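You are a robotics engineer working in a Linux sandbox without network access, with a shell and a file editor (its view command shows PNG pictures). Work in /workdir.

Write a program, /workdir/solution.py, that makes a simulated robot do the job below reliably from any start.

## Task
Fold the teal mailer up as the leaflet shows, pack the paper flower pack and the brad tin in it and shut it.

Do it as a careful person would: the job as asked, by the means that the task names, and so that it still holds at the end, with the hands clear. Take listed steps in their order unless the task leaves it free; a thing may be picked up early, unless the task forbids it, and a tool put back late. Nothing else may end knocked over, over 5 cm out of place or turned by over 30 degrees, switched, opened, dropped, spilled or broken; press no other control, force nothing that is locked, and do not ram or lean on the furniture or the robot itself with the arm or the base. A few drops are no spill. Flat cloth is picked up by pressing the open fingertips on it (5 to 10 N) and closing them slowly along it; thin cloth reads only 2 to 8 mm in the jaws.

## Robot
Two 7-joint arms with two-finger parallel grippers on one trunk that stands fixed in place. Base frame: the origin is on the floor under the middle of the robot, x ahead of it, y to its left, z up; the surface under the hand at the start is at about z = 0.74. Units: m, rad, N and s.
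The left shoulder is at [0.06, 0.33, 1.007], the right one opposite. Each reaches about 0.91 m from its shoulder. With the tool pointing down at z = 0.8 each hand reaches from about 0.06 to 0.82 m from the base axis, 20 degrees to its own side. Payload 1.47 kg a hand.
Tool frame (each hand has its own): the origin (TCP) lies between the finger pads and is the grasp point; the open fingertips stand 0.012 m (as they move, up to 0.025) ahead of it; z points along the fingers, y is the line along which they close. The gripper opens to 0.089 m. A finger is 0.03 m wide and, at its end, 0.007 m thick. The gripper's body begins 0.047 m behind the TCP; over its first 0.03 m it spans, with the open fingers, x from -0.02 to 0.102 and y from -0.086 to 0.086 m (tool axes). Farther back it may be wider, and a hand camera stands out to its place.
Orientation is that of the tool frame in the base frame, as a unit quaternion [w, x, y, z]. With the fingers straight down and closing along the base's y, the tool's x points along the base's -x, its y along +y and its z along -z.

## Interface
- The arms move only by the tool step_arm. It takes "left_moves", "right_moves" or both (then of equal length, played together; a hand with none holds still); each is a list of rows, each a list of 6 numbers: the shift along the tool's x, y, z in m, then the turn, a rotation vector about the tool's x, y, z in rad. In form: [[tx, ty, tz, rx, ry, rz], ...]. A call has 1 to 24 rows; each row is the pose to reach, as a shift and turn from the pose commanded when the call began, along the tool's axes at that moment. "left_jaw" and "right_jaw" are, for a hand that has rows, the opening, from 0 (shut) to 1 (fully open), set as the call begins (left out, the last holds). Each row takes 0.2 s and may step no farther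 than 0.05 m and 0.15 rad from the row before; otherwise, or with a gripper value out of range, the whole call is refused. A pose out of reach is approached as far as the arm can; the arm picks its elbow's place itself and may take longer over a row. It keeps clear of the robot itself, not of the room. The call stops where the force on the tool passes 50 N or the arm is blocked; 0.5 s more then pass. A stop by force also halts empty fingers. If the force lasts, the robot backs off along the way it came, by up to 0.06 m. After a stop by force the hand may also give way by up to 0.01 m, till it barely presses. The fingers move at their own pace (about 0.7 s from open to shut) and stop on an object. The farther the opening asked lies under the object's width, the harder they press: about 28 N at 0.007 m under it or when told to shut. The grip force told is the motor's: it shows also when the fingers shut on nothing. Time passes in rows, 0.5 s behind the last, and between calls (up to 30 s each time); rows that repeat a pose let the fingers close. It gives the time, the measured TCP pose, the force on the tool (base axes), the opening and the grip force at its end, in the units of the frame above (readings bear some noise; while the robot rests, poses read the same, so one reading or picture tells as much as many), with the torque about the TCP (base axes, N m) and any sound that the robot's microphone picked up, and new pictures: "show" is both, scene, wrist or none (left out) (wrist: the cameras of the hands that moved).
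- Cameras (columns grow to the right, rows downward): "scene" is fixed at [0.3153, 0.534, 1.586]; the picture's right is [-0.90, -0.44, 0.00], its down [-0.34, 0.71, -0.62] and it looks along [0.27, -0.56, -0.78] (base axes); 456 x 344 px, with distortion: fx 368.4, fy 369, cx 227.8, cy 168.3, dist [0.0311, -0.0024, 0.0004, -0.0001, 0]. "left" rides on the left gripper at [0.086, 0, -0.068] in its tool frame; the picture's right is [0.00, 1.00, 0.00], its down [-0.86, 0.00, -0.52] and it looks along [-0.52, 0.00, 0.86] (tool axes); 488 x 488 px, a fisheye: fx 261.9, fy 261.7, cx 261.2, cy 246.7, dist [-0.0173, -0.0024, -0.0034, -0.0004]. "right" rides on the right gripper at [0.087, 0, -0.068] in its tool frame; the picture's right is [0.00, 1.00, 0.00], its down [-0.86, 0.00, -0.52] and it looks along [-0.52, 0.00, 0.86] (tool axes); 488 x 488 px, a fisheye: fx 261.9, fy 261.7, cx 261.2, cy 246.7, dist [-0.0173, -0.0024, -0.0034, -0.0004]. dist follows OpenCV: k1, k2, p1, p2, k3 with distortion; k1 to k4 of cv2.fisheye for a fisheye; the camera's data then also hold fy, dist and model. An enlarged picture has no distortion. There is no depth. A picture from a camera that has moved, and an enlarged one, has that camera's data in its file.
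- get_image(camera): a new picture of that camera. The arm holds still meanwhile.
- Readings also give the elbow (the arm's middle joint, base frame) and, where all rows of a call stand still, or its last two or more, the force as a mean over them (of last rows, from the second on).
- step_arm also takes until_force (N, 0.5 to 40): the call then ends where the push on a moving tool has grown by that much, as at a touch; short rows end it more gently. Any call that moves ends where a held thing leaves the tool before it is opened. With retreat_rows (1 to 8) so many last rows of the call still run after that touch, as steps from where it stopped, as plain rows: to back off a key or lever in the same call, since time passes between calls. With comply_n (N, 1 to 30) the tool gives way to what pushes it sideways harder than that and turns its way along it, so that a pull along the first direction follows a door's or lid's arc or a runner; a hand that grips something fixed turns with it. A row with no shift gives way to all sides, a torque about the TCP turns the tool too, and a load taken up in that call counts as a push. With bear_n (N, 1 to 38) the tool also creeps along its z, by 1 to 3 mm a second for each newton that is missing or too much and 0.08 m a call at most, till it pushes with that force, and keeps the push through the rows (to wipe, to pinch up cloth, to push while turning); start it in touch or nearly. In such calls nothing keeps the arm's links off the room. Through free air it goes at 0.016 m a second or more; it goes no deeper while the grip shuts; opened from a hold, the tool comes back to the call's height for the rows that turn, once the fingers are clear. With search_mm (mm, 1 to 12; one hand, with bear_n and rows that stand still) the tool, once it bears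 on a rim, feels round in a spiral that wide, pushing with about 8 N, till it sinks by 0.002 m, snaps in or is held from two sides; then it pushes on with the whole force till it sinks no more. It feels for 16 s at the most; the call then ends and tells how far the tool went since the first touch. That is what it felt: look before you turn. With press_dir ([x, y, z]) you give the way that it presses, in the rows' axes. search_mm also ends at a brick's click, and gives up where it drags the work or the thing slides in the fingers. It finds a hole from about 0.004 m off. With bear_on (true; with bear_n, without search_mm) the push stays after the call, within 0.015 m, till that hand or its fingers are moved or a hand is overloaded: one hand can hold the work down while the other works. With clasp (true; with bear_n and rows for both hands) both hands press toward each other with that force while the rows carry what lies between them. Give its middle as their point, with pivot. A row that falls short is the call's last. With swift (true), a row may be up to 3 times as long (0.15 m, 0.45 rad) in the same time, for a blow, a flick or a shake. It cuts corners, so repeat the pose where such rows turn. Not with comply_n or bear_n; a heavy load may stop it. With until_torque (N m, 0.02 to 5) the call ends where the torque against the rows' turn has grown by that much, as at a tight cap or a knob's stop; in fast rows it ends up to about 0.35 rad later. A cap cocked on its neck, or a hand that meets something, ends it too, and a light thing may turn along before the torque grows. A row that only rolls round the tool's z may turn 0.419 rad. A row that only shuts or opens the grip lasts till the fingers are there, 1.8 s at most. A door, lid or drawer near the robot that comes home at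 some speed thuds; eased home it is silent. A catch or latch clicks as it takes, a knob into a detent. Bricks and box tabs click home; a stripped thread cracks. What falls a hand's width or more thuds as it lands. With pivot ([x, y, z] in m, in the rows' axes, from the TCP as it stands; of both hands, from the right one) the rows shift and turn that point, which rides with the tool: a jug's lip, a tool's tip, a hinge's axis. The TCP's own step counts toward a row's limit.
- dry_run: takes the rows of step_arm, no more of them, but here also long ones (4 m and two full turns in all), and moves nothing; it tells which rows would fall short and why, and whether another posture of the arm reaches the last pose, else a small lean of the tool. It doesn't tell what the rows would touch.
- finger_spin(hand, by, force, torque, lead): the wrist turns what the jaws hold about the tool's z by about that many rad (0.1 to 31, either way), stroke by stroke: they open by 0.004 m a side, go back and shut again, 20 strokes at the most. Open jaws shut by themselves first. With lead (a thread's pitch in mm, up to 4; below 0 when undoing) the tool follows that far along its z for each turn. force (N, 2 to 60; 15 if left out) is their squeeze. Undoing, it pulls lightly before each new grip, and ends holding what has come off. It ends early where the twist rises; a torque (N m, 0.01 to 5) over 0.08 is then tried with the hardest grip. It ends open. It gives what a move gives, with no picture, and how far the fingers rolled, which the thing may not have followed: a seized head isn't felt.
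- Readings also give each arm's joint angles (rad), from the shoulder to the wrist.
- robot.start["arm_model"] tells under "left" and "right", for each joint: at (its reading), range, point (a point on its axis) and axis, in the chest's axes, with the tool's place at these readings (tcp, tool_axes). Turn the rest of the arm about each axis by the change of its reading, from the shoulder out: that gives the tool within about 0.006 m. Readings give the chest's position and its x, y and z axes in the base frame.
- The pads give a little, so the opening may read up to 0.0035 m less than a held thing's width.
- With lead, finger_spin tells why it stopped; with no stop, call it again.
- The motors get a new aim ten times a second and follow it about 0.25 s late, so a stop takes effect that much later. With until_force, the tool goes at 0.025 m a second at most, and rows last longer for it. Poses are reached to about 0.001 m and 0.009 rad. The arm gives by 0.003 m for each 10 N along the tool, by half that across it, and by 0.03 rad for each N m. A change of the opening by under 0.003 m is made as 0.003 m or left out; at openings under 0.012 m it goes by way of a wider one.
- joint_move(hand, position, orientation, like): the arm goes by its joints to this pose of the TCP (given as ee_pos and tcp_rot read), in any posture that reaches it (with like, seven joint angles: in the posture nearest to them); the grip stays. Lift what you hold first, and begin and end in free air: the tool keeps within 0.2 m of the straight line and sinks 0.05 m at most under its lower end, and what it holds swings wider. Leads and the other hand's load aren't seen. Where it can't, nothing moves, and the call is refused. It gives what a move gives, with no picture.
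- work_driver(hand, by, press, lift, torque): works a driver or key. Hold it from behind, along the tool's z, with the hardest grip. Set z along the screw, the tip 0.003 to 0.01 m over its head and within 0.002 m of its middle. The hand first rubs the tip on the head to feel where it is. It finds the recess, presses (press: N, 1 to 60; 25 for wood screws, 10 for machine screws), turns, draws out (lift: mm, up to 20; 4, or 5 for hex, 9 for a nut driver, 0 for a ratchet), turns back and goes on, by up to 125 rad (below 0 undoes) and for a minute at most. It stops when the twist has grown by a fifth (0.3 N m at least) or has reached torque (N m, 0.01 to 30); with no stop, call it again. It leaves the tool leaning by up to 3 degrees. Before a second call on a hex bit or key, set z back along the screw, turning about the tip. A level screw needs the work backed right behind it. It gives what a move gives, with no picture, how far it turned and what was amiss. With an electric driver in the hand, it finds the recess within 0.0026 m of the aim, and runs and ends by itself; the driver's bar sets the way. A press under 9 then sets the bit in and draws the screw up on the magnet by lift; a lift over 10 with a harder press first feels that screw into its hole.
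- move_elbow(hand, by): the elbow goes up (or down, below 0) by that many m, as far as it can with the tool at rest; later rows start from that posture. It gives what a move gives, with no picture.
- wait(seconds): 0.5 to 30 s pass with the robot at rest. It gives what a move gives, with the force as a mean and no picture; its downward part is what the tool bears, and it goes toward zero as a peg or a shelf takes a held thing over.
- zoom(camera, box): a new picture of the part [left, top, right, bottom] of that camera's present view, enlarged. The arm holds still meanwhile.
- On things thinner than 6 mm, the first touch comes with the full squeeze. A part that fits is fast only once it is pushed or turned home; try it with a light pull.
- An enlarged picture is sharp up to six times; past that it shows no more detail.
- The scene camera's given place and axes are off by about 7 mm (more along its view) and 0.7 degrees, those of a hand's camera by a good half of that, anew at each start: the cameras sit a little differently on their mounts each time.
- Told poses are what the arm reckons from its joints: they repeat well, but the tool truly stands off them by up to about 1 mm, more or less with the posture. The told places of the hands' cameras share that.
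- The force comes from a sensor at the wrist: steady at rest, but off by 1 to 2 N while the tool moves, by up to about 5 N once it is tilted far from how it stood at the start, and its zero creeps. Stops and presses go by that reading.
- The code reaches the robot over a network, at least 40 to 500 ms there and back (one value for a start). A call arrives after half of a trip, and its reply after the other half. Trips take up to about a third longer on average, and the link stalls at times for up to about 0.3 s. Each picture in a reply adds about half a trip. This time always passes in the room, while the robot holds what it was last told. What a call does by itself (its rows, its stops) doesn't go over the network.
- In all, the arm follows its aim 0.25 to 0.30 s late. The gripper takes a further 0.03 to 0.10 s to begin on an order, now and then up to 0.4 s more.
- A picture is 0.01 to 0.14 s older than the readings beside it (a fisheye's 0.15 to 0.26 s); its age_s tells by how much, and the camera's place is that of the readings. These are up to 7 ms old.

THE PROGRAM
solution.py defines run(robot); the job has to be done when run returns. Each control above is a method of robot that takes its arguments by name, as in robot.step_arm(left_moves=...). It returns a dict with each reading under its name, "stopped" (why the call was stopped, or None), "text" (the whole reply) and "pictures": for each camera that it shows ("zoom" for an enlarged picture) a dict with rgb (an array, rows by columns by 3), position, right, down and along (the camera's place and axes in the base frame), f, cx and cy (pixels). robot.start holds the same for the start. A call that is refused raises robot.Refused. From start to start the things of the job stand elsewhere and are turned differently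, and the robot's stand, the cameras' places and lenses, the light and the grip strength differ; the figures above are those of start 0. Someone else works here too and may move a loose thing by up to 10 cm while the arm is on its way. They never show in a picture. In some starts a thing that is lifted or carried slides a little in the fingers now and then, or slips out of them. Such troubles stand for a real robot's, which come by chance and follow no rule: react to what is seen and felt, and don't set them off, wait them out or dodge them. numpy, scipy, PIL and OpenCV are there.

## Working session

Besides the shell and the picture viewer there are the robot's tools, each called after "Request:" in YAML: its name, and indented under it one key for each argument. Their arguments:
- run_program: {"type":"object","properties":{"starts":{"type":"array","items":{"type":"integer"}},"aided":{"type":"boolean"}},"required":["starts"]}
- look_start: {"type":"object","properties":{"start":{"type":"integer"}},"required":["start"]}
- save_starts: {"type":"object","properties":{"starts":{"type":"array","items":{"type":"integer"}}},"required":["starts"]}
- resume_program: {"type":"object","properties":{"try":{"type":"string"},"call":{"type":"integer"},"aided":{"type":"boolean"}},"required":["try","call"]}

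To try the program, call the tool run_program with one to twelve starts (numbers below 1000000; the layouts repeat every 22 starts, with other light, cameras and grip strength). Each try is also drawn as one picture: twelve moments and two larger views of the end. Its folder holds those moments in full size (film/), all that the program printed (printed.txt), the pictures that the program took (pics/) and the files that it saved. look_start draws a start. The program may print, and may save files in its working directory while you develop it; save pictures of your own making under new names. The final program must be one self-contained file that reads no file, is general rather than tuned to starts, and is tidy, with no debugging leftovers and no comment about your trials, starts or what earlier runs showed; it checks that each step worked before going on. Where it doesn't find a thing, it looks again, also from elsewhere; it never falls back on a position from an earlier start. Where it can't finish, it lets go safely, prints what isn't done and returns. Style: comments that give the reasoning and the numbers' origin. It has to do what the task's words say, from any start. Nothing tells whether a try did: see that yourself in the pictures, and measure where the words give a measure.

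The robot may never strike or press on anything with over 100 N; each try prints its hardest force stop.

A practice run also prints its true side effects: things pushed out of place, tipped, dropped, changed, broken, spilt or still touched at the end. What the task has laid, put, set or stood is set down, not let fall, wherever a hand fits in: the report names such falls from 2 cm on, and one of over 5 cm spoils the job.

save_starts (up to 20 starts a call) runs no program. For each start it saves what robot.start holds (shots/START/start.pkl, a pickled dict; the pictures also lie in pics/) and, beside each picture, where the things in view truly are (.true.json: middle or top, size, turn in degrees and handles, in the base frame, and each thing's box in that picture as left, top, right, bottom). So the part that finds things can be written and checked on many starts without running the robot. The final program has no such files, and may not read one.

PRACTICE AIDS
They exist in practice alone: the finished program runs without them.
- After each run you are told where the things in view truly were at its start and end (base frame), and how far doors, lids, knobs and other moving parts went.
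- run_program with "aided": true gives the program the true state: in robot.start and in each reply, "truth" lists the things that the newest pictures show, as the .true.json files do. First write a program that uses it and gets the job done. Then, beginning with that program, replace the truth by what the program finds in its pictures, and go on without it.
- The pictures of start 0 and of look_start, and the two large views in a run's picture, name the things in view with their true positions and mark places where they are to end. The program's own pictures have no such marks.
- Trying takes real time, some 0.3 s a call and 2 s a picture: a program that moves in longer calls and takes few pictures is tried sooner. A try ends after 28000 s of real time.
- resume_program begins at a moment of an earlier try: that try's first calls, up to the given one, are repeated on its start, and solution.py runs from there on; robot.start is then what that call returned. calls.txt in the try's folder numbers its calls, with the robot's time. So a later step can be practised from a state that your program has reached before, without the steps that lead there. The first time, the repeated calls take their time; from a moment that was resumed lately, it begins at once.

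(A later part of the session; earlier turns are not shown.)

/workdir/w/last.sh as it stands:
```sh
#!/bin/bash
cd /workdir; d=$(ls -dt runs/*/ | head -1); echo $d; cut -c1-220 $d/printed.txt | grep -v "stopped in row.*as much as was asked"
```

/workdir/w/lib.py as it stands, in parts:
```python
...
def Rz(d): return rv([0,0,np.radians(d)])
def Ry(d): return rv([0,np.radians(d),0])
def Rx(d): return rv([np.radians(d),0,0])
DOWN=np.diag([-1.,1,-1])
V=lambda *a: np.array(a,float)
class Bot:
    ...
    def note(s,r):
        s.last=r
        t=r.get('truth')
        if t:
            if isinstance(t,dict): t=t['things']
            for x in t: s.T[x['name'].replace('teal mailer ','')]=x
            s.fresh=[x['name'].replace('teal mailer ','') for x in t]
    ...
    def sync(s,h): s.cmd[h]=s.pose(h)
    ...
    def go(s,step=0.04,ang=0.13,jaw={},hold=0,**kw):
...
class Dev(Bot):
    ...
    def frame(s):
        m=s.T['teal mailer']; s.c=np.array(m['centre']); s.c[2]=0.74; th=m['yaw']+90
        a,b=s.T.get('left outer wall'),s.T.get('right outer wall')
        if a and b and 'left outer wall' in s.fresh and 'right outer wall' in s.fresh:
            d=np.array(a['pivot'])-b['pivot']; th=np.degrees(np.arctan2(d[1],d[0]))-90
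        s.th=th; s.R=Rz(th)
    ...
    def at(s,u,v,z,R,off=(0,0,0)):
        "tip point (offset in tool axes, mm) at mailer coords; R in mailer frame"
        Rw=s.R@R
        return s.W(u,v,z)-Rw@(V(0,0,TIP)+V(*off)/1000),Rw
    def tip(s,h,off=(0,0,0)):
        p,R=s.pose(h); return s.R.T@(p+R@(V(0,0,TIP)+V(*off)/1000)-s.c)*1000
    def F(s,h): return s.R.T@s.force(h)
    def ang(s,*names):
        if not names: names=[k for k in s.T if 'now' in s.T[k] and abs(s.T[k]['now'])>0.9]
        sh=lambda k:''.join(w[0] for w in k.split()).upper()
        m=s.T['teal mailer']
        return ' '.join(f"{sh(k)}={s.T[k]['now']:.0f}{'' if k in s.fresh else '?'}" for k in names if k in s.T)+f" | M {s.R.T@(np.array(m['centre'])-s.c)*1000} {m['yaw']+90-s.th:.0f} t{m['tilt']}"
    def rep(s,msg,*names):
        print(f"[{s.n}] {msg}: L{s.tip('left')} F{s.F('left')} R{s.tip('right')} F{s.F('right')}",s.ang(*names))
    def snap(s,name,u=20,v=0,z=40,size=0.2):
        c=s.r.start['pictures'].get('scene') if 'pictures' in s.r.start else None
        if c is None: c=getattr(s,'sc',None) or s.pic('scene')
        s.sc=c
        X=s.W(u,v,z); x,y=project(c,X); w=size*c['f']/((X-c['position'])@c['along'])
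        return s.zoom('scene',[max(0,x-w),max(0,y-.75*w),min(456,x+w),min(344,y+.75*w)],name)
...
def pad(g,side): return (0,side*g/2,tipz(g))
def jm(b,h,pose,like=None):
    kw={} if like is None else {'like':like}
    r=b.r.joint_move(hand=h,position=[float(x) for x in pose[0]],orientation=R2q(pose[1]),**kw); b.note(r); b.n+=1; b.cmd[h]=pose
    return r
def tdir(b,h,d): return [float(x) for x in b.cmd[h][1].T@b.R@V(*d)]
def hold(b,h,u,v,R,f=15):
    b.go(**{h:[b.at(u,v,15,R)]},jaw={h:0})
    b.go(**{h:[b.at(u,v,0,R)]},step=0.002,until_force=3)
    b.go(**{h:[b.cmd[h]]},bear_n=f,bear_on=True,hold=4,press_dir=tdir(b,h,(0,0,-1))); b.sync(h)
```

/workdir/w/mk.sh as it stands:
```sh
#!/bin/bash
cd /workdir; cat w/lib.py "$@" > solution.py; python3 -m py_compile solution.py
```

Request:
run_program:
  starts: [13]
  aided: true

```text
start 13: the program ran to its end; ended at 47 s after 22 calls; force stops 0; side effects: mailer is still touched; picture: runs/008_start13/film.png
truly, at the start (base frame, m): teal mailer middle [0.536, -0.007, 0.741], turned -84.0 degrees; paper flower pack middle [0.558, 0.322, 0.749], turned 82.0 degrees; teal mailer inside top [0.54, -0.007, 0.743], turned -84.0 degrees; brad tin middle [0.56, -0.358, 0.749], turned 81.0 degrees; teal mailer left inner wall middle [0.516, 0.178, 0.741], turned to 0.0 degrees (shut 90.0, open 0.0); teal mailer left wall top middle [0.519, 0.145, 0.741], turned to 0.0 degrees (shut 90.0, open 0.0); teal mailer right inner wall middle [0.556, -0.192, 0.741], turned to 0.0 degrees (shut 90.0, open 0.0); teal mailer right wall top middle [0.552, -0.159, 0.741], turned to 0.0 degrees (shut 90.0, open 0.0); teal mailer left outer wall middle [0.523, 0.111, 0.741], turned to -0.0 degrees (shut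 90.0, open 0.0); teal mailer right front ear middle [0.465, -0.124, 0.741], turned to -0.0 degrees (shut 90.0, open 0.0); teal mailer left front ear middle [0.442, 0.092, 0.741], turned to -0.0 degrees (shut 90.0, open 0.0); teal mailer right outer wall middle [0.549, -0.125, 0.741], turned to -0.0 degrees (shut 90.0, open 0.0); teal mailer left back ear middle [0.606, 0.11, 0.741], turned to 0.0 degrees (shut 90.0, open 0.0); teal mailer right back ear middle [0.63, -0.106, 0.741], turned to 0.0 degrees (shut 90.0, open 0.0); teal mailer front wall middle [0.453, -0.016, 0.741], turned to 0.0 degrees (shut 90.0, open 0.0); teal mailer left lid wing middle [0.691, 0.11, 0.741], turned to 0.0 degrees (shut 90.0, open 0.0)
truly, at the end (base frame, m): teal mailer middle [0.54, -0.009, 0.741], turned -84.0 degrees; paper flower pack middle [0.558, 0.322, 0.749], turned 82.0 degrees; teal mailer inside top [0.544, -0.008, 0.743], turned -84.0 degrees; brad tin middle [0.56, -0.358, 0.749], turned 81.0 degrees; teal mailer front wall middle [0.457, -0.018, 0.742], turned to 0.8 degrees (shut 90.0, open 0.0); teal mailer left outer wall middle [0.527, 0.11, 0.742], turned to 0.1 degrees (shut 90.0, open 0.0); teal mailer right front ear middle [0.47, -0.125, 0.742], turned to -0.0 degrees (shut 90.0, open 0.0); teal mailer back wall middle [0.624, 0.0, 0.741], turned to 0.0 degrees (shut 90.0, open 0.0); teal mailer left back ear middle [0.611, 0.108, 0.742], turned to 0.0 degrees (shut 90.0, open 0.0); teal mailer left front ear middle [0.446, 0.09, 0.742], turned to 0.0 degrees (shut 90.0, open 0.0); teal mailer left wall top middle [0.524, 0.143, 0.742], turned to -0.0 degrees (shut 90.0, open 0.0); teal mailer right outer wall middle [0.553, -0.127, 0.742], turned to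 0.1 degrees (shut 90.0, open 0.0); teal mailer left inner wall middle [0.52, 0.176, 0.742], turned to -0.0 degrees (shut 90.0, open 0.0); teal mailer right wall top middle [0.556, -0.161, 0.742], turned to -0.0 degrees (shut 90.0, open 0.0); teal mailer right back ear middle [0.634, -0.108, 0.742], turned to -0.0 degrees (shut 90.0, open 0.0); teal mailer right inner wall middle [0.56, -0.194, 0.742], turned to -0.0 degrees (shut 90.0, open 0.0)
truly, parts that move: teal mailer left inner wall turns from 90 (shut) to 0 (open) degrees: 0 at the start, 0 to 0 on the way, -0 at the end; teal mailer left wall top turns from 90 (shut) to 0 (open) degrees: 0 at the start, 0 to 0 on the way, -0 at the end; teal mailer right inner wall turns from 90 (shut) to 0 (open) degrees: 0 at the start, 0 to 0 on the way, -0 at the end; teal mailer right wall top turns from 90 (shut) to 0 (open) degrees: 0 at the start, 0 to 0 on the way, -0 at the end; teal mailer left outer wall turns from 90 (shut) to 0 (open) degrees: -0 at the start, -0 to 0.1 on the way, 0.1 at the end; teal mailer right front ear turns from 90 (shut) to 0 (open) degrees: -0 at the start, -0 to -0 on the way, -0 at the end; teal mailer left front ear turns from 90 (shut) to 0 (open) degrees: -0 at the start, -0 to -0 on the way, 0 at the end; teal mailer right outer wall turns from 90 (shut) to 0 (open) degrees: -0 at the start, -0 to 0.1 on the way, 0.1 at the end
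   stopped: stopped in row 5 (left hand): the force on the tool changed by as much as was asked; the commanded pose now lies on the row's line, as far along as the tool got
[6] hold: L[ 3.1 38.8  9.3] F[-8.3  5.  31. ] R[-85.2 -34.8  52.9] F[ 0.1 -0.2  0. ]  | M [ 2.9 -1.3  1. ] -0 t0
0.08
   stopped: stopped in row 9 (right hand): the force on the tool changed by as much as was asked; the commanded pose now lies on the row's line, as far along as the tool got
table [-119.   -34.9    1. ]
edge [-110.8  -34.9    0.8] [-2.6 -0.2  0.3]
arc 0 [-110.7  -34.9    0.8] [-2.7 -0.2  0.2] [-7.4  4.4 30.6] FW=0 | M [ 2.9 -1.3  1. ] -0 t0
arc 1 [-110.6  -35.     1.2] [-3.  -0.5 -0.1] [-7.2  4.2 30.4] FW=0 | M [ 2.9 -1.3  1. ] -0 t0
arc 2 [-110.3  -34.9    1.8] [-2.9 -0.3 -0.2] [-7.1  4.2 30.3] FW=1 | M [ 2.8 -2.3  1. ] -0 t0
arc 3 [-110.3  -35.1    2.7] [-2.7 -0.5 -0.6] [-6.7  3.9 30.4] FW=2 | M [ 2.8 -2.3  1. ] -0 t0
arc 4 [-110.1  -35.2    3.7] [-2.7 -0.6 -0.9] [-6.6  3.9 30.1] FW=3 | M [ 3.8 -2.4  1. ] -0 t0
arc 6 [-108.8  -34.5    7.2] [ 0.2 -0.1 -0.1] [-6.6  3.9 30.3] FW=1 | M [ 3.8 -2.4  1. ] -0 t0
arc 8 [-108.2  -35.2    9.3] [ 0.2 -0.2 -0.2] [-6.6  3.9 29.9] FW=1 | M [ 3.8 -2.4  1. ] -0 t0
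arc 11 [-108.   -34.8   12.6] [ 0.2 -0.1 -0.1] [-6.7  4.4 30.3] FW=1 | M [ 3.8 -2.4  1. ] -0 t0
arc 15 [-107.   -34.6   16.4] [ 0.2 -0.  -0.4] [-6.6  4.5 30.3] FW=1 | M [ 3.8 -2.4  1. ] -0 t0
arc 20 [-105.4  -34.9   21.9] [ 0.2 -0.  -0.2] [-6.4  4.4 30.1] FW=1 | M [ 3.8 -2.4  1. ] -0 t0
arc 25 [-103.4  -34.5   26.6] [-0.  -0.3 -0.2] [-6.2  4.2 29.9] FW=1 | M [ 3.8 -2.4  1. ] -0 t0
arc 30 [-101.   -34.6   31.6] [ 0.1 -0.1  0. ] [-6.1  4.2 29.9] FW=1 | M [ 3.8 -2.4  1. ] -0 t0
[22] pic: L[ 4.5 38.1  9.4] F[-6.1  4.2 29.9] R[-60.6 -34.7  24.4] F[ 0.1 -0.1  0. ]  | M [ 3.8 -2.4  1. ] -0 t0
```

```bash
cd /workdir; cat > w/e2.py <<'E'
def run(robot):
    b=Dev(robot)
    RL=Rx(-10)@DOWN; RR=Ry(-40)@DOWN
    b.go(left=[b.at(20,10,60,RL)],right=[b.at(-150,-200,160,DOWN)],jaw={'left':0.5,'right':0},hold=2)
    b.go(left=[b.at(20,10,15,RL)]); b.go(left=[b.at(20,10,0,RL)],step=0.002,until_force=3)
    p,R=b.cmd['left']
    b.go(left=[(p+V(-.085,0,0),R)],step=0.008,bear_n=6,press_dir=tdir(b,'left',(0,0,-1))); b.sync('left'); b.rep('dragged')
    b.frame()
    RL=Rx(-35)@DOWN
    b.go(left=[b.at(0,30,40,RL)]); hold(b,'left',-20,45,RL,12); b.rep('hold'); b.frame()
    v=-40
    b.go(right=[b.at(-150,v,60,RR),b.at(-150,v,-45,RR),b.at(-100,v,-35,RR)]); b.rep('under')
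    b.go(right=[b.at(-100,v,20,RR)],step=0.001,until_force=0.7); b.rep('touch')
    t=b.tip('right')
    for dz in (2,4,6,9,12,16,20,25,30):
        b.go(right=[b.at(t[0],v,t[2]+dz,RR)],step=0.002,hold=3); b.rep(f'up {dz}','front wall')
    b.snap('a',-80,-30,20,.12)
    b.go(right=[b.at(t[0],v,t[2],RR)],step=0.002,hold=3); b.rep(f'down','front wall')
    b.go(right=[b.at(t[0],v,t[2]+30,RR),b.at(-100,v,35,Ry(-30)@DOWN)],step=0.004,hold=3); b.rep(f'up','front wall')
    RR=Ry(-30)@DOWN
    for u in (-85,-70,-55,-40,-25):
        b.go(right=[b.at(u,v,35,RR)],step=0.004,hold=3); b.rep(f'push {u}','front wall')
        b.go(right=[b.at(u-6,v,35,RR)],step=0.004,hold=3); b.rep(f'back6 {u}','front wall')
        b.go(right=[b.at(-125,v,35,RR)],step=0.01); b.rep(f'free {u}','front wall')
    b.note(robot.wait(seconds=20)); b.rep('later','front wall')
    b.note(robot.wait(seconds=30)); b.rep('later','front wall')
E
w/mk.sh w/e2.py
```

```text
(no output)
```

Request:
run_program:
  starts: [13]
  aided: true

```text
start 13: the program ran to its end; ended at 141 s after 42 calls; force stops 0; side effects: mailer is still touched; picture: runs/009_start13/film.png
truly, at the start (base frame, m): teal mailer middle [0.536, -0.007, 0.741], turned -84.0 degrees; paper flower pack middle [0.558, 0.322, 0.749], turned 82.0 degrees; teal mailer inside top [0.54, -0.007, 0.743], turned -84.0 degrees; brad tin middle [0.56, -0.358, 0.749], turned 81.0 degrees; teal mailer left inner wall middle [0.516, 0.178, 0.741], turned to 0.0 degrees (shut 90.0, open 0.0); teal mailer left wall top middle [0.519, 0.145, 0.741], turned to 0.0 degrees (shut 90.0, open 0.0); teal mailer right inner wall middle [0.556, -0.192, 0.741], turned to 0.0 degrees (shut 90.0, open 0.0); teal mailer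 right wall top middle [0.552, -0.159, 0.741], turned to 0.0 degrees (shut 90.0, open 0.0); teal mailer left outer wall middle [0.523, 0.111, 0.741], turned to -0.0 degrees (shut 90.0, open 0.0); teal mailer right front ear middle [0.465, -0.124, 0.741], turned to -0.0 degrees (shut 90.0, open 0.0); teal mailer left front ear middle [0.442, 0.092, 0.741], turned to -0.0 degrees (shut 90.0, open 0.0); teal mailer right outer wall middle [0.549, -0.125, 0.741], turned to -0.0 degrees (shut 90.0, open 0.0); teal mailer left back ear middle [0.606, 0.11, 0.741], turned to 0.0 degrees (shut 90.0, open 0.0); teal mailer right back ear middle [0.63, -0.106, 0.741], turned to 0.0 degrees (shut 90.0, open 0.0); teal mailer front wall middle [0.453, -0.016, 0.741], turned to 0.0 degrees (shut 90.0, open 0.0); teal mailer left lid wing middle [0.691, 0.11, 0.741], turned to 0.0 degrees (shut 90.0, open 0.0)
truly, at the end (base frame, m): teal mailer middle [0.495, -0.023, 0.741], turned -79.0 degrees; paper flower pack middle [0.558, 0.322, 0.749], turned 82.0 degrees; teal mailer inside top [0.499, -0.023, 0.743], turned -79.0 degrees; brad tin middle [0.56, -0.358, 0.749], turned 81.0 degrees; teal mailer left outer wall middle [0.471, 0.093, 0.742], turned to 0.0 degrees (shut 90.0, open 0.0); teal mailer left front ear middle [0.393, 0.067, 0.742], turned to 0.0 degrees (shut 90.0, open 0.0); teal mailer front wall middle [0.413, -0.04, 0.742], turned to 1.1 degrees (shut 90.0, open 0.0); teal mailer left wall top middle [0.465, 0.127, 0.742], turned to -0.0 degrees (shut 90.0, open 0.0); teal mailer right front ear middle [0.435, -0.146, 0.742], turned to -0.0 degrees (shut 90.0, open 0.0); teal mailer left back ear middle [0.555, 0.099, 0.742], turned to 0.0 degrees (shut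 90.0, open 0.0); teal mailer back wall middle [0.577, -0.007, 0.742], turned to -0.0 degrees (shut 90.0, open 0.0); teal mailer left inner wall middle [0.458, 0.159, 0.742], turned to -0.0 degrees (shut 90.0, open 0.0); teal mailer right outer wall middle [0.518, -0.14, 0.742], turned to 0.3 degrees (shut 90.0, open 0.0); teal mailer right wall top middle [0.524, -0.173, 0.742], turned to -0.0 degrees (shut 90.0, open 0.0); teal mailer left lid wing middle [0.639, 0.107, 0.742], turned to 0.0 degrees (shut 90.0, open 0.0); teal mailer lid middle [0.658, 0.009, 0.742], turned to -0.0 degrees (shut 90.0, open 0.0)
truly, parts that move: teal mailer left inner wall turns from 90 (shut) to 0 (open) degrees: 0 at the start, 0 to 0 on the way, -0 at the end; teal mailer left wall top turns from 90 (shut) to 0 (open) degrees: 0 at the start, 0 to 0 on the way, -0 at the end; teal mailer right inner wall turns from 90 (shut) to 0 (open) degrees: 0 at the start, 0 to 0 on the way, -0 at the end; teal mailer right wall top turns from 90 (shut) to 0 (open) degrees: 0 at the start, 0 to 0 on the way, -0 at the end; teal mailer left outer wall turns from 90 (shut) to 0 (open) degrees: -0 at the start, -0 to -0 on the way, 0 at the end; teal mailer right front ear turns from 90 (shut) to 0 (open) degrees: -0 at the start, -0 to -0 on the way, -0 at the end; teal mailer left front ear turns from 90 (shut) to 0 (open) degrees: -0 at the start, -0 to -0 on the way, 0 at the end; teal mailer right outer wall turns from 90 (shut) to 0 (open) degrees: -0 at the start, -0 to 0.3 on the way, 0.3 at the end
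joints allow a turn about the tool's z of: [3.491, -4.014]"]
[19] up 30: L[-19.1  43.8   3.9] F[-0.8  1.8 12.1] R[-126.2  -39.8  -16.1] F[-8.8  1.4 -5.5] FW=0 | M [-0.2 -1.   1. ] 0 t0
[21] down: L[-19.   43.8   3.9] F[-0.9  1.7 12.1] R[-121.6  -39.7  -43.1] F[-4.1 -0.2 -0.8] FW=0 | M [-0.2 -1.   1. ] 0 t0
[23] up: L[-17.3  43.7   4. ] F[ 1.   1.7 11.8] R[-99.3 -40.1  34.7] F[ 0.1 -0.5 -0.2] FW=1 | M [4.1 0.3 1. ] 1 t0
[24] push -85: L[-17.3  43.7   4. ] F[ 1.   1.6 11.9] R[-84.7 -40.   35. ] F[-0.1 -0.3 -0.5] FW=1 | M [4.1 0.3 1. ] 1 t0
[25] back6 -85: L[-17.3  43.6   4. ] F[ 1.1  1.6 11.8] R[-90.5 -40.3  35.2] F[ 0.1 -0.2 -0.2] FW=1 | M [4.1 0.3 1. ] 1 t0
[26] free -85: L[-17.3  43.6   4. ] F[ 1.3  1.4 11.8] R[-124.1  -40.2   35.2] F[ 0.4 -0.6 -0.3] FW=1 | M [4.1 0.3 1. ] 1 t0
[27] push -70: L[-17.3  43.6   4. ] F[ 1.1  1.4 11.8] R[-69.7 -39.8  34.7] F[ 0.  -0.3 -0.4] FW=1 | M [4.1 0.3 1. ] 1 t0
[28] back6 -70: L[-17.3  43.5   4. ] F[ 1.1  1.5 11.8] R[-75.1 -39.5  34.7] F[-0.3 -0.1 -0.3] FW=1 | M [4.1 0.3 1. ] 1 t0
[29] free -70: L[-17.3  43.5   4. ] F[ 0.9  1.4 11.7] R[-123.3  -40.3   34.7] F[ 0.1 -0.2 -0.1] FW=1 | M [4.1 0.3 1. ] 1 t0
[30] push -55: L[-17.3  43.5   4. ] F[ 0.9  1.4 11.9] R[-53.5 -40.   35.4] F[-0.1 -0.1 -0.4] FW=1 | M [4.1 0.3 1. ] 1 t0
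[31] back6 -55: L[-17.3  43.4   4. ] F[ 0.9  1.4 11.8] R[-59.7 -39.4  34.8] F[ 0.4 -0.2 -0.1] FW=1 | M [4.1 0.3 1. ] 1 t0
[32] free -55: L[-17.4  43.4   4. ] F[ 1.4  1.  11.4] R[-123.9  -39.2   35. ] F[ 0.2 -0.1 -0.2] FW=1 | M [4.1 0.3 1. ] 1 t0
[34] push -40: L[-17.4  43.4   4. ] F[ 0.9  1.3 11.7] R[-39.1 -39.5  34.6] F[-0.1 -0.1 -0.2] FW=1 | M [4.1 0.3 1. ] 1 t0
[35] back6 -40: L[-17.4  43.3   4. ] F[ 0.9  1.2 11.6] R[-45.  -39.9  35.2] F[ 0.4 -0.2 -0.1] FW=1 | M [4.1 0.3 1. ] 1 t0
[36] free -40: L[-17.4  43.3   4. ] F[ 1.   1.1 11.6] R[-123.6  -39.8   34.9] F[ 0.1 -0.1 -0.1] FW=1 | M [4.1 0.3 1. ] 1 t0
[38] push -25: L[-17.4  43.3   4. ] F[ 1.1  1.  11.7] R[-23.3 -39.9  35.4] F[-0.  -0.2 -0.3] FW=1 | M [4.1 0.3 1. ] 1 t0
[39] back6 -25: L[-17.5  43.2   4. ] F[ 1.   0.9 11.8] R[-29.5 -39.9  34.9] F[ 0.3 -0.1 -0.3] FW=1 | M [4.1 0.3 1. ] 1 t0
[40] free -25: L[-17.5  43.2   4. ] F[ 0.9  0.8 11.7] R[-123.6  -39.3   35. ] F[ 0.2 -0.1 -0.2] FW=1 | M [4.1 0.3 1. ] 1 t0
[40] later: L[-17.6  43.1   4. ] F[ 0.8  0.8 11.5] R[-123.4  -39.4   34.8] F[ 0.4 -0.1 -0.1] FW=1 | M [4.1 0.3 1. ] 1 t0
[40] later: L[-17.7  43.    4.1] F[ 0.8  0.6 11.6] R[-123.4  -39.4   34.9] F[ 0.3  0.  -0.1] FW=1 | M [4.1 0.3 1. ] 1 t0
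```

```bash
cd /workdir; w/last.sh | head -24 | cut -c1-170
```

```text
runs/009_start13/
   off left 5.4 ["left joints allow a turn about the tool's z of: [1.396, -5.061]"]
[4] dragged: L[-65.3  19.2   1. ] F[2.  0.3 3.3] R[-150.5 -199.7  159.7] F[ 0.2 -0.   0.4]  | M [-46.6 -12.1   1. ] 4 t0
[8] hold: L[-19.4  44.1   3.8] F[-1.9  4.5 13.3] R[-115.8 -180.6  159.8] F[0.2 0.2 0. ]  | M [0. 0. 1.] 0 t0
   off right 22.3 ["right joints allow a turn about the tool's z of: [3.491, -4.014]"]
[9] under: L[-19.3  44.    3.9] F[-1.2  2.1 12. ] R[-121.7  -40.1  -43.1] F[-28.6   3.   -4.7]  | M [0. 0. 1.] 0 t0
[10] touch: L[-19.3  44.    3.8] F[-1.2  2.5 12.5] R[-121.8  -40.   -43.2] F[-1.9  0.1 -0.2]  | M [0. 0. 1.] 0 t0
[11] up 2: L[-19.2  44.    3.8] F[-1.4  2.3 12.5] R[-122.4  -40.   -42. ] F[-2.4  0.2 -3.5] FW=0 | M [0. 0. 1.] 0 t0
[12] up 4: L[-19.3  43.9   3.8] F[-1.4  2.4 12.3] R[-122.6  -40.   -41.8] F[-2.8  0.8 -6.2] FW=0 | M [0. 0. 1.] 0 t0
[13] up 6: L[-19.3  43.9   3.8] F[-1.3  2.3 12.5] R[-123.   -39.9  -41.1] F[ -2.4   1.5 -10.9] FW=0 | M [0. 0. 1.] 0 t0
   off right 5.8 ["right joints allow a turn about the tool's z of: [3.316, -4.014]"]
[14] up 9: L[-19.3  43.9   3.8] F[-1.3  2.3 12.5] R[-124.2  -40.1  -39.9] F[ -3.3   2.  -13.5] FW=0 | M [0. 0. 1.] 0 t0
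   off right 5.4 ["right joints allow a turn about the tool's z of: [3.316, -4.014]"]
[15] up 12: L[-19.2  43.9   3.9] F[-1.1  2.1 12.3] R[-126.6  -40.1  -34.4] F[-9.   1.  -5.6] FW=0 | M [-0.2 -1.   1. ] 0 t0
   off right 4.8 ["right joints allow a turn about the tool's z of: [3.491, -4.014]"]
[16] up 16: L[-19.1  43.9   3.9] F[-1.1  2.  12.3] R[-126.3  -39.7  -29.9] F[-9.   0.5 -5.6] FW=0 | M [-0.2 -1.   1. ] 0 t0
   off right 5.0 ["right joints allow a turn about the tool's z of: [3.491, -4.014]"]
[17] up 20: L[-19.1  43.8   3.9] F[-1.   1.8 12.2] R[-126.2  -39.7  -26.2] F[-8.8  1.5 -5. ] FW=0 | M [-0.2 -1.   1. ] 0 t0
   off right 4.9 ["right joints allow a turn about the tool's z of: [3.491, -4.014]"]
[18] up 25: L[-19.1  43.8   3.9] F[-1.   1.9 12.2] R[-126.3  -39.8  -21. ] F[-8.6  1.5 -5.7] FW=0 | M [-0.2 -1.   1. ] 0 t0
   off right 4.9 ["right joints allow a turn about the tool's z of: [3.491, -4.014]"]
[19] up 30: L[-19.1  43.8   3.9] F[-0.8  1.8 12.1] R[-126.2  -39.8  -16.1] F[-8.8  1.4 -5.5] FW=0 | M [-0.2 -1.   1. ] 0 t0
[21] down: L[-19.   43.8   3.9] F[-0.9  1.7 12.1] R[-121.6  -39.7  -43.1] F[-4.1 -0.2 -0.8] FW=0 | M [-0.2 -1.   1. ] 0 t0
[23] up: L[-17.3  43.7   4. ] F[ 1.   1.7 11.8] R[-99.3 -40.1  34.7] F[ 0.1 -0.5 -0.2] FW=1 | M [4.1 0.3 1. ] 1 t0
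```

```bash
cd /workdir; cat > w/e2.py <<'E'
def trial(b,RR,g,o,v,push,name):
    b.frame()
    b.go(right=[b.at(-122,v,40,RR,o)],jaw={'right':g/88.8},hold=3)
    b.go(right=[b.at(-120,v,4,RR,o)])
    b.go(right=[b.at(-120,v,-3,RR,o)],step=0.001,until_force=3); z0=b.tip('right',o)[2]
    b.go(right=[b.at(-108,v,z0-.2,RR,o)],step=0.001,until_force=push,); b.go(right=[b.cmd['right']],hold=1)
    b.go(right=[b.cmd['right']],bear_n=push,press_dir=tdir(b,'right',(1,0,0)),hold=6);b.sync('right')
    t=b.tip('right',o); u0=t[0]+push*.22
    print(name,'edge',t,b.F('right'),b.ang('front wall'))
    for a in (0,2,4,6,8,11,15,20,25,30):
        t=np.radians(a)
        b.go(right=[b.at(u0+61*(1-np.cos(t)),v,z0+61*np.sin(t),RR,o)],step=0.002,hold=2)
        print('  arc',a,b.tip('right',o),b.F('right'),b.ang('front wall'))
        if a>4 and b.T['front wall']['now']<2: break
    b.go(right=[b.at(-130,v,40,RR,o)]); print('  free',b.ang('front wall'))
    return b.T['front wall']['now']>5
def run(robot):
    b=Dev(robot)
    RL=Rx(-30)@Rz(90)@DOWN@Rz(180); RR=Ry(-3)@Rz(90)@DOWN   # tool y -> -u
    g=80; o=pad(g,1); v=-25
    jm(b,'right',b.at(-125,-50,150,RR,o))
    jm(b,'left',b.at(0,60,150,RL))
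    b.go(left=[b.at(0,40,60,RL)],jaw={'left':0},hold=2)
    hold(b,'left',0,40,RL,30); b.rep('hold')
    if trial(b,Rz(90)@DOWN,0,(0,-6.5,0),v,7,'outer'): return
    if trial(b,RR,80,pad(80,1),v,8,'pad'): return
E
w/mk.sh w/e2.py
```

```text
(no output)
```

Request:
run_program:
  starts: [13]
  aided: true

```text
start 13: the program ran to its end; ended at 51 s after 28 calls; force stops 1, the hardest at 50 N; side effects: mailer is still touched; picture: runs/010_start13/film.png
truly, at the start (base frame, m): teal mailer middle [0.536, -0.007, 0.741], turned -84.0 degrees; paper flower pack middle [0.558, 0.322, 0.749], turned 82.0 degrees; teal mailer inside top [0.54, -0.007, 0.743], turned -84.0 degrees; brad tin middle [0.56, -0.358, 0.749], turned 81.0 degrees; teal mailer left inner wall middle [0.516, 0.178, 0.741], turned to 0.0 degrees (shut 90.0, open 0.0); teal mailer left wall top middle [0.519, 0.145, 0.741], turned to 0.0 degrees (shut 90.0, open 0.0); teal mailer right inner wall middle [0.556, -0.192, 0.741], turned to 0.0 degrees (shut 90.0, open 0.0); teal mailer right wall top middle [0.552, -0.159, 0.741], turned to 0.0 degrees (shut 90.0, open 0.0); teal mailer left outer wall middle [0.523, 0.111, 0.741], turned to -0.0 degrees (shut 90.0, open 0.0); teal mailer right front ear middle [0.465, -0.124, 0.741], turned to -0.0 degrees (shut 90.0, open 0.0); teal mailer left front ear middle [0.442, 0.092, 0.741], turned to -0.0 degrees (shut 90.0, open 0.0); teal mailer right outer wall middle [0.549, -0.125, 0.741], turned to -0.0 degrees (shut 90.0, open 0.0); teal mailer left back ear middle [0.606, 0.11, 0.741], turned to 0.0 degrees (shut 90.0, open 0.0); teal mailer right back ear middle [0.63, -0.106, 0.741], turned to 0.0 degrees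 (shut 90.0, open 0.0); teal mailer front wall middle [0.453, -0.016, 0.741], turned to 0.0 degrees (shut 90.0, open 0.0); teal mailer left lid wing middle [0.691, 0.11, 0.741], turned to 0.0 degrees (shut 90.0, open 0.0)
truly, at the end (base frame, m): teal mailer middle [0.568, -0.003, 0.741], turned -82.0 degrees; paper flower pack middle [0.558, 0.322, 0.749], turned 82.0 degrees; teal mailer inside top [0.572, -0.002, 0.743], turned -82.0 degrees; brad tin middle [0.56, -0.358, 0.749], turned 81.0 degrees; teal mailer front wall middle [0.485, -0.015, 0.742], turned to 0.5 degrees (shut 90.0, open 0.0); teal mailer left outer wall middle [0.55, 0.115, 0.742], turned to 0.0 degrees (shut 90.0, open 0.0); teal mailer left front ear middle [0.47, 0.092, 0.742], turned to 0.1 degrees (shut 90.0, open 0.0); teal mailer right front ear middle [0.502, -0.122, 0.742], turned to 0.0 degrees (shut 90.0, open 0.0); teal mailer left wall top middle [0.545, 0.148, 0.742], turned to -0.0 degrees (shut 90.0, open 0.0); teal mailer back wall middle [0.651, 0.01, 0.741], turned to -0.0 degrees (shut 90.0, open 0.0); teal mailer left back ear middle [0.633, 0.117, 0.742], turned to 0.0 degrees (shut 90.0, open 0.0); teal mailer left inner wall middle [0.54, 0.181, 0.742], turned to -0.0 degrees (shut 90.0, open 0.0); teal mailer right outer wall middle [0.585, -0.121, 0.742], turned to 0.0 degrees (shut 90.0, open 0.0); teal mailer right wall top middle [0.59, -0.154, 0.742], turned to -0.0 degrees (shut 90.0, open 0.0); teal mailer right back ear middle [0.665, -0.098, 0.742], turned to 0.0 degrees (shut 90.0, open 0.0); teal mailer left lid wing middle [0.718, 0.12, 0.742], turned to 0.0 degrees (shut 90.0, open 0.0)
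truly, parts that move: teal mailer left inner wall turns from 90 (shut) to 0 (open) degrees: 0 at the start, 0 to 0 on the way, -0 at the end; teal mailer left wall top turns from 90 (shut) to 0 (open) degrees: 0 at the start, 0 to 0 on the way, -0 at the end; teal mailer right inner wall turns from 90 (shut) to 0 (open) degrees: 0 at the start, 0 to 0 on the way, -0 at the end; teal mailer right wall top turns from 90 (shut) to 0 (open) degrees: 0 at the start, 0 to 0 on the way, -0 at the end; teal mailer left outer wall turns from 90 (shut) to 0 (open) degrees: -0 at the start, -0 to 0.1 on the way, 0 at the end; teal mailer right front ear turns from 90 (shut) to 0 (open) degrees: -0 at the start, -0 to -0 on the way, 0 at the end; teal mailer left front ear turns from 90 (shut) to 0 (open) degrees: -0 at the start, -0 to 0.1 on the way, 0.1 at the end; teal mailer right outer wall turns from 90 (shut) to 0 (open) degrees: -0 at the start, -0 to 0.2 on the way, 0 at the end
   stopped: stopped in row 5 (left hand): the force on the tool changed by as much as was asked; the commanded pose now lies on the row's line, as far along as the tool got
[6] hold: L[ 1.7 39.4  9.3] F[-11.    6.6  31.6] R[-85.  -49.7 143.5] F[ 0.1 -0.   0.1]  | M [ 0.9 -1.1  1. ] -0 t0
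   stopped: stopped in row 7 (right hand): the force on the tool changed by as much as was asked; the commanded pose now lies on the row's line, as far along as the tool got
   stopped: stopped in row 5 (right hand): the force on the tool changed by as much as was asked; the commanded pose now lies on the row's line, as far along as the tool got
   off right 7.0 ["right joints allow a turn about the tool's z of: [1.745, -5.934]"]
outer edge [-110.8  -25.6    0.3] [-6.4 -1.3  4.3] FW=0 | M [ 2.  -0.2  1. ] 1 t0
   stopped: stopped in row 3 (left hand): the force on the tool passed its limit at 50 N (the readings are from after the stop); the commanded pose is now the measured one
  arc 0 [-108.4  -25.5    0.7] [ 0.2 -0.3  0.4] FW=0 | M [ 5.  -0.5  1. ] 1 t0
  arc 2 [-110.   -25.9    1.3] [0.4 0.1 0. ] FW=0 | M [ 5.  -0.5  1. ] 1 t0
  arc 4 [-110.2  -25.8    3.3] [ 0.3 -0.1  0.3] FW=0 | M [ 5.  -0.5  1. ] 1 t0
  arc 6 [-110.   -25.8    5.8] [ 0.3 -0.   0. ] FW=0 | M [ 5.  -0.5  1. ] 1 t0
  free FW=0 | M [ 6.  -0.6  1. ] 1 t0
   stopped: stopped in row 4 (right hand): the force on the tool changed by as much as was asked; the commanded pose now lies on the row's line, as far along as the tool got
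   off right 17.0 ["right joints allow a turn about the tool's z of: [1.745, -5.76]", 'stops so far: 1, the hardest at 50 N']
pad edge [-91.  -25.1   0.8] [-1.2 -0.5  0.5] FW=0 | M [22.4  2.3  1. ] 2 t0
  arc 0 [-88.5 -24.9   1.2] [-0.7 -0.1  0.2] FW=0 | M [25.4  2.   1. ] 1 t0
  arc 2 [-88.5 -24.9   2.5] [-0.1 -0.2  0. ] FW=0 | M [25.4  2.   1. ] 1 t0
  arc 4 [-88.5 -24.5   4.9] [ 0.1 -0.1  0. ] FW=0 | M [25.4  2.   1. ] 1 t0
  arc 6 [-88.1 -24.7   7. ] [-0.1 -0.1 -0.3] FW=0 | M [25.4  2.   1. ] 1 t0
  free FW=0 | M [25.4  2.   1. ] 1 t0
```

```bash
cd /workdir; cat > w/e2.py <<'E'
def run(robot):
    b=Dev(robot)
    b.go(left=[b.at(75,185,40,DOWN)],right=[b.at(75,-185,40,DOWN)],jaw={'left':0,'right':0},hold=2)
    b.go(left=[b.at(75,185,1,DOWN)],right=[b.at(75,-185,1,DOWN)],step=0.01,hold=1)
    pl,pr=V(.452+.066,.185,.766),V(.452+.066,-.185,.766)
    b.go(left=[(pl,DOWN)],right=[(pr,DOWN)],step=0.008); b.rep('pushed'); b.frame()
    b.go(left=[b.at(80,185,50,DOWN)],right=[b.at(80,-185,50,DOWN)])
    RL=Rx(-25)@DOWN;RR=Ry(-40)@DOWN
    b.go(left=[b.at(0,45,40,RL)],right=[b.at(-60,-185,80,DOWN)]); hold(b,'left',-20,45,RL,10); b.rep('hold'); b.frame()
    v=-45
    b.go(right=[b.at(-150,v,60,RR),b.at(-150,v,-30,RR),b.at(-105,v,-30,RR)]); b.rep('under')
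    b.go(right=[b.at(-105,v,20,RR)],step=0.001,until_force=0.7); b.rep('touch')
    t=b.tip('right')
    for dz in (2,4,6,9,12,16,20,25,30):
        b.go(right=[b.at(t[0],v,t[2]+dz,RR)],step=0.002,hold=3); b.rep(f'up {dz}','front wall')
    b.go(right=[b.at(t[0],v,t[2],RR)],step=0.004,hold=3); b.rep(f'down','front wall')
    RR=Ry(-30)@DOWN
    b.go(right=[b.at(t[0],v,t[2]+30,Ry(-40)@DOWN),b.at(-100,v,25,RR)],step=0.004,hold=3); b.rep(f'up','front wall')
    for u in (-85,-70,-55,-40,-25):
        b.go(right=[b.at(u,v,35,RR)],step=0.004,hold=3); b.rep(f'push {u}','front wall')
        b.go(right=[b.at(u-6,v,35,RR)],step=0.004,hold=3); b.rep(f'back6 {u}','front wall')
        b.go(right=[b.at(-125,v,35,RR)],step=0.01); b.rep(f'free {u}','front wall')
    b.note(robot.wait(seconds=20)); b.rep('later','front wall')
E
w/mk.sh w/e2.py
```

```text
(no output)
```

Request:
run_program:
  starts: [13]
  aided: true

```text
start 13: the program ran to its end; ended at 104 s after 39 calls; force stops 1, the hardest at 60 N; side effects: mailer is still touched; picture: runs/011_start13/film.png
truly, at the start (base frame, m): teal mailer middle [0.536, -0.007, 0.741], turned -84.0 degrees; paper flower pack middle [0.558, 0.322, 0.749], turned 82.0 degrees; teal mailer inside top [0.54, -0.007, 0.743], turned -84.0 degrees; brad tin middle [0.56, -0.358, 0.749], turned 81.0 degrees; teal mailer left inner wall middle [0.516, 0.178, 0.741], turned to 0.0 degrees (shut 90.0, open 0.0); teal mailer left wall top middle [0.519, 0.145, 0.741], turned to 0.0 degrees (shut 90.0, open 0.0); teal mailer right inner wall middle [0.556, -0.192, 0.741], turned to 0.0 degrees (shut 90.0, open 0.0); teal mailer right wall top middle [0.552, -0.159, 0.741], turned to 0.0 degrees (shut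 90.0, open 0.0); teal mailer left outer wall middle [0.523, 0.111, 0.741], turned to -0.0 degrees (shut 90.0, open 0.0); teal mailer right front ear middle [0.465, -0.124, 0.741], turned to -0.0 degrees (shut 90.0, open 0.0); teal mailer left front ear middle [0.442, 0.092, 0.741], turned to -0.0 degrees (shut 90.0, open 0.0); teal mailer right outer wall middle [0.549, -0.125, 0.741], turned to -0.0 degrees (shut 90.0, open 0.0); teal mailer left back ear middle [0.606, 0.11, 0.741], turned to 0.0 degrees (shut 90.0, open 0.0); teal mailer right back ear middle [0.63, -0.106, 0.741], turned to 0.0 degrees (shut 90.0, open 0.0); teal mailer front wall middle [0.453, -0.016, 0.741], turned to 0.0 degrees (shut 90.0, open 0.0); teal mailer left lid wing middle [0.691, 0.11, 0.741], turned to 0.0 degrees (shut 90.0, open 0.0)
truly, at the end (base frame, m): teal mailer middle [0.495, -0.008, 0.741], turned -84.0 degrees; paper flower pack middle [0.558, 0.322, 0.749], turned 82.0 degrees; teal mailer inside top [0.499, -0.008, 0.743], turned -84.0 degrees; brad tin middle [0.56, -0.358, 0.749], turned 81.0 degrees; teal mailer left outer wall middle [0.483, 0.11, 0.742], turned to 0.0 degrees (shut 90.0, open 0.0); teal mailer left front ear middle [0.401, 0.092, 0.742], turned to 0.0 degrees (shut 90.0, open 0.0); teal mailer front wall middle [0.411, -0.016, 0.742], turned to 1.1 degrees (shut 90.0, open 0.0); teal mailer right front ear middle [0.423, -0.124, 0.742], turned to -0.0 degrees (shut 90.0, open 0.0); teal mailer left wall top middle [0.479, 0.144, 0.742], turned to -0.1 degrees (shut 90.0, open 0.0); teal mailer left back ear middle [0.566, 0.108, 0.742], turned to 0.0 degrees (shut 90.0, open 0.0); teal mailer back wall middle [0.578, 0.0, 0.741], turned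 to -0.0 degrees (shut 90.0, open 0.0); teal mailer left inner wall middle [0.476, 0.177, 0.742], turned to 0.1 degrees (shut 90.0, open 0.0); teal mailer right outer wall middle [0.507, -0.126, 0.742], turned to 0.0 degrees (shut 90.0, open 0.0); teal mailer right wall top middle [0.51, -0.16, 0.742], turned to -0.1 degrees (shut 90.0, open 0.0); teal mailer left lid wing middle [0.65, 0.108, 0.742], turned to 0.0 degrees (shut 90.0, open 0.0); teal mailer right back ear middle [0.588, -0.108, 0.742], turned to 0.0 degrees (shut 90.0, open 0.0)
truly, parts that move: teal mailer left inner wall turns from 90 (shut) to 0 (open) degrees: 0 at the start, 0 to 0.1 on the way, 0.1 at the end; teal mailer left wall top turns from 90 (shut) to 0 (open) degrees: 0 at the start, -0.1 to 0 on the way, -0.1 at the end; teal mailer right inner wall turns from 90 (shut) to 0 (open) degrees: 0 at the start, 0 to 0.1 on the way, 0.1 at the end; teal mailer right wall top turns from 90 (shut) to 0 (open) degrees: 0 at the start, -0.1 to 0 on the way, -0.1 at the end; teal mailer left outer wall turns from 90 (shut) to 0 (open) degrees: -0 at the start, -0 to 0.1 on the way, 0 at the end; teal mailer right front ear turns from 90 (shut) to 0 (open) degrees: -0 at the start, -0 to -0 on the way, -0 at the end; teal mailer left front ear turns from 90 (shut) to 0 (open) degrees: -0 at the start, -0 to -0 on the way, 0 at the end; teal mailer right outer wall turns from 90 (shut) to 0 (open) degrees: -0 at the start, -0 to -0 on the way, 0 at the end
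44.    3.1] F[-0.4  1.6  9.9] R[-122.7  -45.7   -2.2] F[-0.7 -0.6 -1.6] FW=8 | M [ 0.9 -1.1  1. ] 0 t0
   stopped: stopped in row 8 (right hand): the force on the tool passed its limit at 60 N (the readings are from after the stop); the commanded pose is now the measured one
[20] down: L[-18.2  43.8   4. ] F[0.2 0.5 3.3] R[-120.6  -44.8   -8.4] F[-2.9 -1.7  5.7] FW=2 | M [ 2.  -0.2  1. ] 1 t0
[21] up: L[-18.1  43.7   4. ] F[-0.2  0.4  3.4] R[-100.2  -44.6   23. ] F[-0.  -0.2 -0.2] FW=1 | M [ 3.  -0.3  1. ] 1 t0
[22] push -85: L[-18.1  43.7   4.1] F[-0.1  0.4  3.3] R[-85.  -45.3  33. ] F[ 0.2 -0.3 -0.4] FW=1 | M [ 3.  -0.3  1. ] 1 t0
[23] back6 -85: L[-18.1  43.7   4.1] F[-0.2  0.4  3.4] R[-91.2 -44.6  32.8] F[ 0.3 -0.1 -0.2] FW=1 | M [ 3.  -0.3  1. ] 1 t0
[24] free -85: L[-18.1  43.7   4.1] F[-0.2  0.3  3.3] R[-125.4  -45.    33.6] F[ 0.2 -0.  -0.1] FW=1 | M [ 3.  -0.3  1. ] 1 t0
[25] push -70: L[-18.1  43.7   4.1] F[0.  0.3 3.3] R[-69.9 -45.1  32.8] F[-0.  -0.4 -0.3] FW=1 | M [ 3.  -0.3  1. ] 1 t0
[26] back6 -70: L[-18.1  43.7   4.1] F[0.  0.2 3.5] R[-76.5 -44.9  32.6] F[ 0.2 -0.3 -0.3] FW=1 | M [ 3.  -0.3  1. ] 1 t0
[27] free -70: L[-18.1  43.7   4. ] F[0.1 0.3 3.4] R[-125.1  -44.7   33.5] F[ 0.1 -0.  -0.4] FW=1 | M [ 3.  -0.3  1. ] 1 t0
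[28] push -55: L[-18.1  43.7   4.1] F[0.  0.2 3.4] R[-55.  -44.5  32.5] F[-0.  -0.2 -0.3] FW=1 | M [ 3.  -0.3  1. ] 1 t0
[29] back6 -55: L[-18.1  43.7   4.1] F[0.1 0.1 3.4] R[-61.2 -45.4  32.8] F[-0.1  0.  -0.2] FW=1 | M [ 3.  -0.3  1. ] 1 t0
[30] free -55: L[-18.   43.6   4. ] F[0.3 0.6 3.4] R[-125.4  -45.1   33.3] F[ 0.3 -0.3  0.1] FW=1 | M [ 3.  -0.3  1. ] 1 t0
[32] push -40: L[-18.   43.6   4.1] F[ 0.1 -0.   3.3] R[-40.3 -45.1  32.6] F[-0.  -0.1  0.1] FW=1 | M [ 3.  -0.3  1. ] 1 t0
[33] back6 -40: L[-18.   43.6   4.1] F[0.  0.  3.3] R[-46.2 -44.7  32.8] F[-0.  -0.3  0. ] FW=1 | M [ 3.  -0.3  1. ] 1 t0
[34] free -40: L[-18.   43.6   4. ] F[-0.2  0.3  3.5] R[-125.5  -44.9   33.3] F[-0.2 -0.2 -0.2] FW=1 | M [ 3.  -0.3  1. ] 1 t0
[36] push -25: L[-18.   43.6   4. ] F[ 0.2 -0.1  3.4] R[-25.4 -44.6  32.2] F[ 0.1 -0.6  0. ] FW=1 | M [ 3.  -0.3  1. ] 1 t0
[37] back6 -25: L[-18.   43.6   4. ] F[ 0.1 -0.1  3.4] R[-30.9 -45.1  32.5] F[ 0.1  0.1 -0.3] FW=1 | M [ 3.  -0.3  1. ] 1 t0
[38] free -25: L[-18.   43.6   4. ] F[-0.  -0.4  3.3] R[-125.3  -45.2   34. ] F[ 0.2 -0.1 -0.2] FW=1 | M [ 3.  -0.3  1. ] 1 t0
[38] later: L[-18.   43.6   4. ] F[ 0.2 -0.2  3.4] R[-125.1  -45.3   33.6] F[ 0.4 -0.1 -0.1] FW=1 | M [ 3.  -0.3  1. ] 1 t0
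```

```bash
cd /workdir; w/last.sh | head -16 | cut -c1-170
```

```text
runs/011_start13/
[3] pushed: L[  1.9 192.6   2.4] F[0.6 0.2 5.9] R[ -37.3 -175.3    2.1] F[ 1.5 -0.3  2.6]  | M [-43.9   3.7   2. ] -1 t0
[8] hold: L[-19.7  44.3   3.3] F[-1.8  2.  10.7] R[ -60.6 -184.9   79.8] F[ 0.   0.  -0.1]  | M [0. 0. 1.] 0 t0
   off right 17.2 ["right joints allow a turn about the tool's z of: [3.491, -4.189]"]
[9] under: L[-19.7  44.2   3.4] F[-0.9  1.4  9.7] R[-122.6  -45.1  -31.5] F[-29.3  -1.6  10.6]  | M [-0.1 -1.   1. ] 0 t0
[10] touch: L[-19.6  44.2   3.4] F[-0.9  1.2  8.6] R[-123.   -45.1  -31.6] F[-3.8 -0.5  1.8]  | M [-0.1 -1.   1. ] 0 t0
[11] up 2: L[-19.6  44.2   3.3] F[-1.7  2.  10.6] R[-122.8  -45.2  -30.1] F[-2.5 -0.1 -1.7] FW=0 | M [-0.1 -1.   1. ] 0 t0
[12] up 4: L[-19.6  44.2   3.3] F[-1.6  1.8 10.6] R[-123.   -45.2  -28.5] F[-2.7 -0.1 -1.7] FW=0 | M [-0.1 -1.   1. ] 0 t0
[13] up 6: L[-19.6  44.1   3.3] F[-1.7  1.9 10.4] R[-122.8  -44.9  -26.5] F[-2.6 -0.1 -1.8] FW=0 | M [-0.1 -1.   1. ] 0 t0
[14] up 9: L[-19.5  44.1   3.4] F[-1.6  1.8 10.4] R[-122.7  -44.7  -23.8] F[-2.5 -0.1 -1.7] FW=0 | M [-0.1 -1.   1. ] 0 t0
[15] up 12: L[-19.5  44.1   3.4] F[-1.6  1.6 10.5] R[-122.9  -44.9  -20. ] F[-2.4  0.2 -1.6] FW=0 | M [-0.1 -1.   1. ] 0 t0
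[16] up 16: L[-19.5  44.1   3.4] F[-1.5  1.6 10.3] R[-122.9  -44.8  -16.5] F[-2.4  0.1 -2.2] FW=0 | M [-0.1 -1.   1. ] 0 t0
[17] up 20: L[-19.5  44.1   3.4] F[-1.4  1.7 10.4] R[-123.   -45.7  -12.5] F[-2.7 -0.7 -0.9] FW=0 | M [-0.1 -1.   1. ] 0 t0
[18] up 25: L[-19.2  43.9   3.4] F[-0.5  1.9 10. ] R[-122.9  -45.3   -6.5] F[-0.1 -0.4 -0.2] FW=4 | M [-0.1 -1.   1. ] 0 t0
[19] up 30: L[-19.2  44.    3.1] F[-0.4  1.6  9.9] R[-122.7  -45.7   -2.2] F[-0.7 -0.6 -1.6] FW=8 | M [ 0.9 -1.1  1. ] 0 t0
   stopped: stopped in row 8 (right hand): the force on the tool passed its limit at 60 N (the readings are from after the stop); the commanded pose is now the measured o
```

```bash
cd /workdir; ls runs/011_start13/film; head -12 runs/011_start13/calls.txt
```

```text
00_0s.png
01_8s.png
02_19s.png
03_25s.png
04_31s.png
05_37s.png
06_50s.png
07_58s.png
08_67s.png
09_78s.png
10_104s.png
11_104s.png
1 2.5 s step_arm
2 4.1 s step_arm
3 7.8 s step_arm
4 9.1 s step_arm
5 10.6 s step_arm
6 11.5 s step_arm
7 13.7 s step_arm
8 15.4 s step_arm
9 18.2 s step_arm
10 19.3 s step_arm
11 20.8 s step_arm
12 22.3 s step_arm
```

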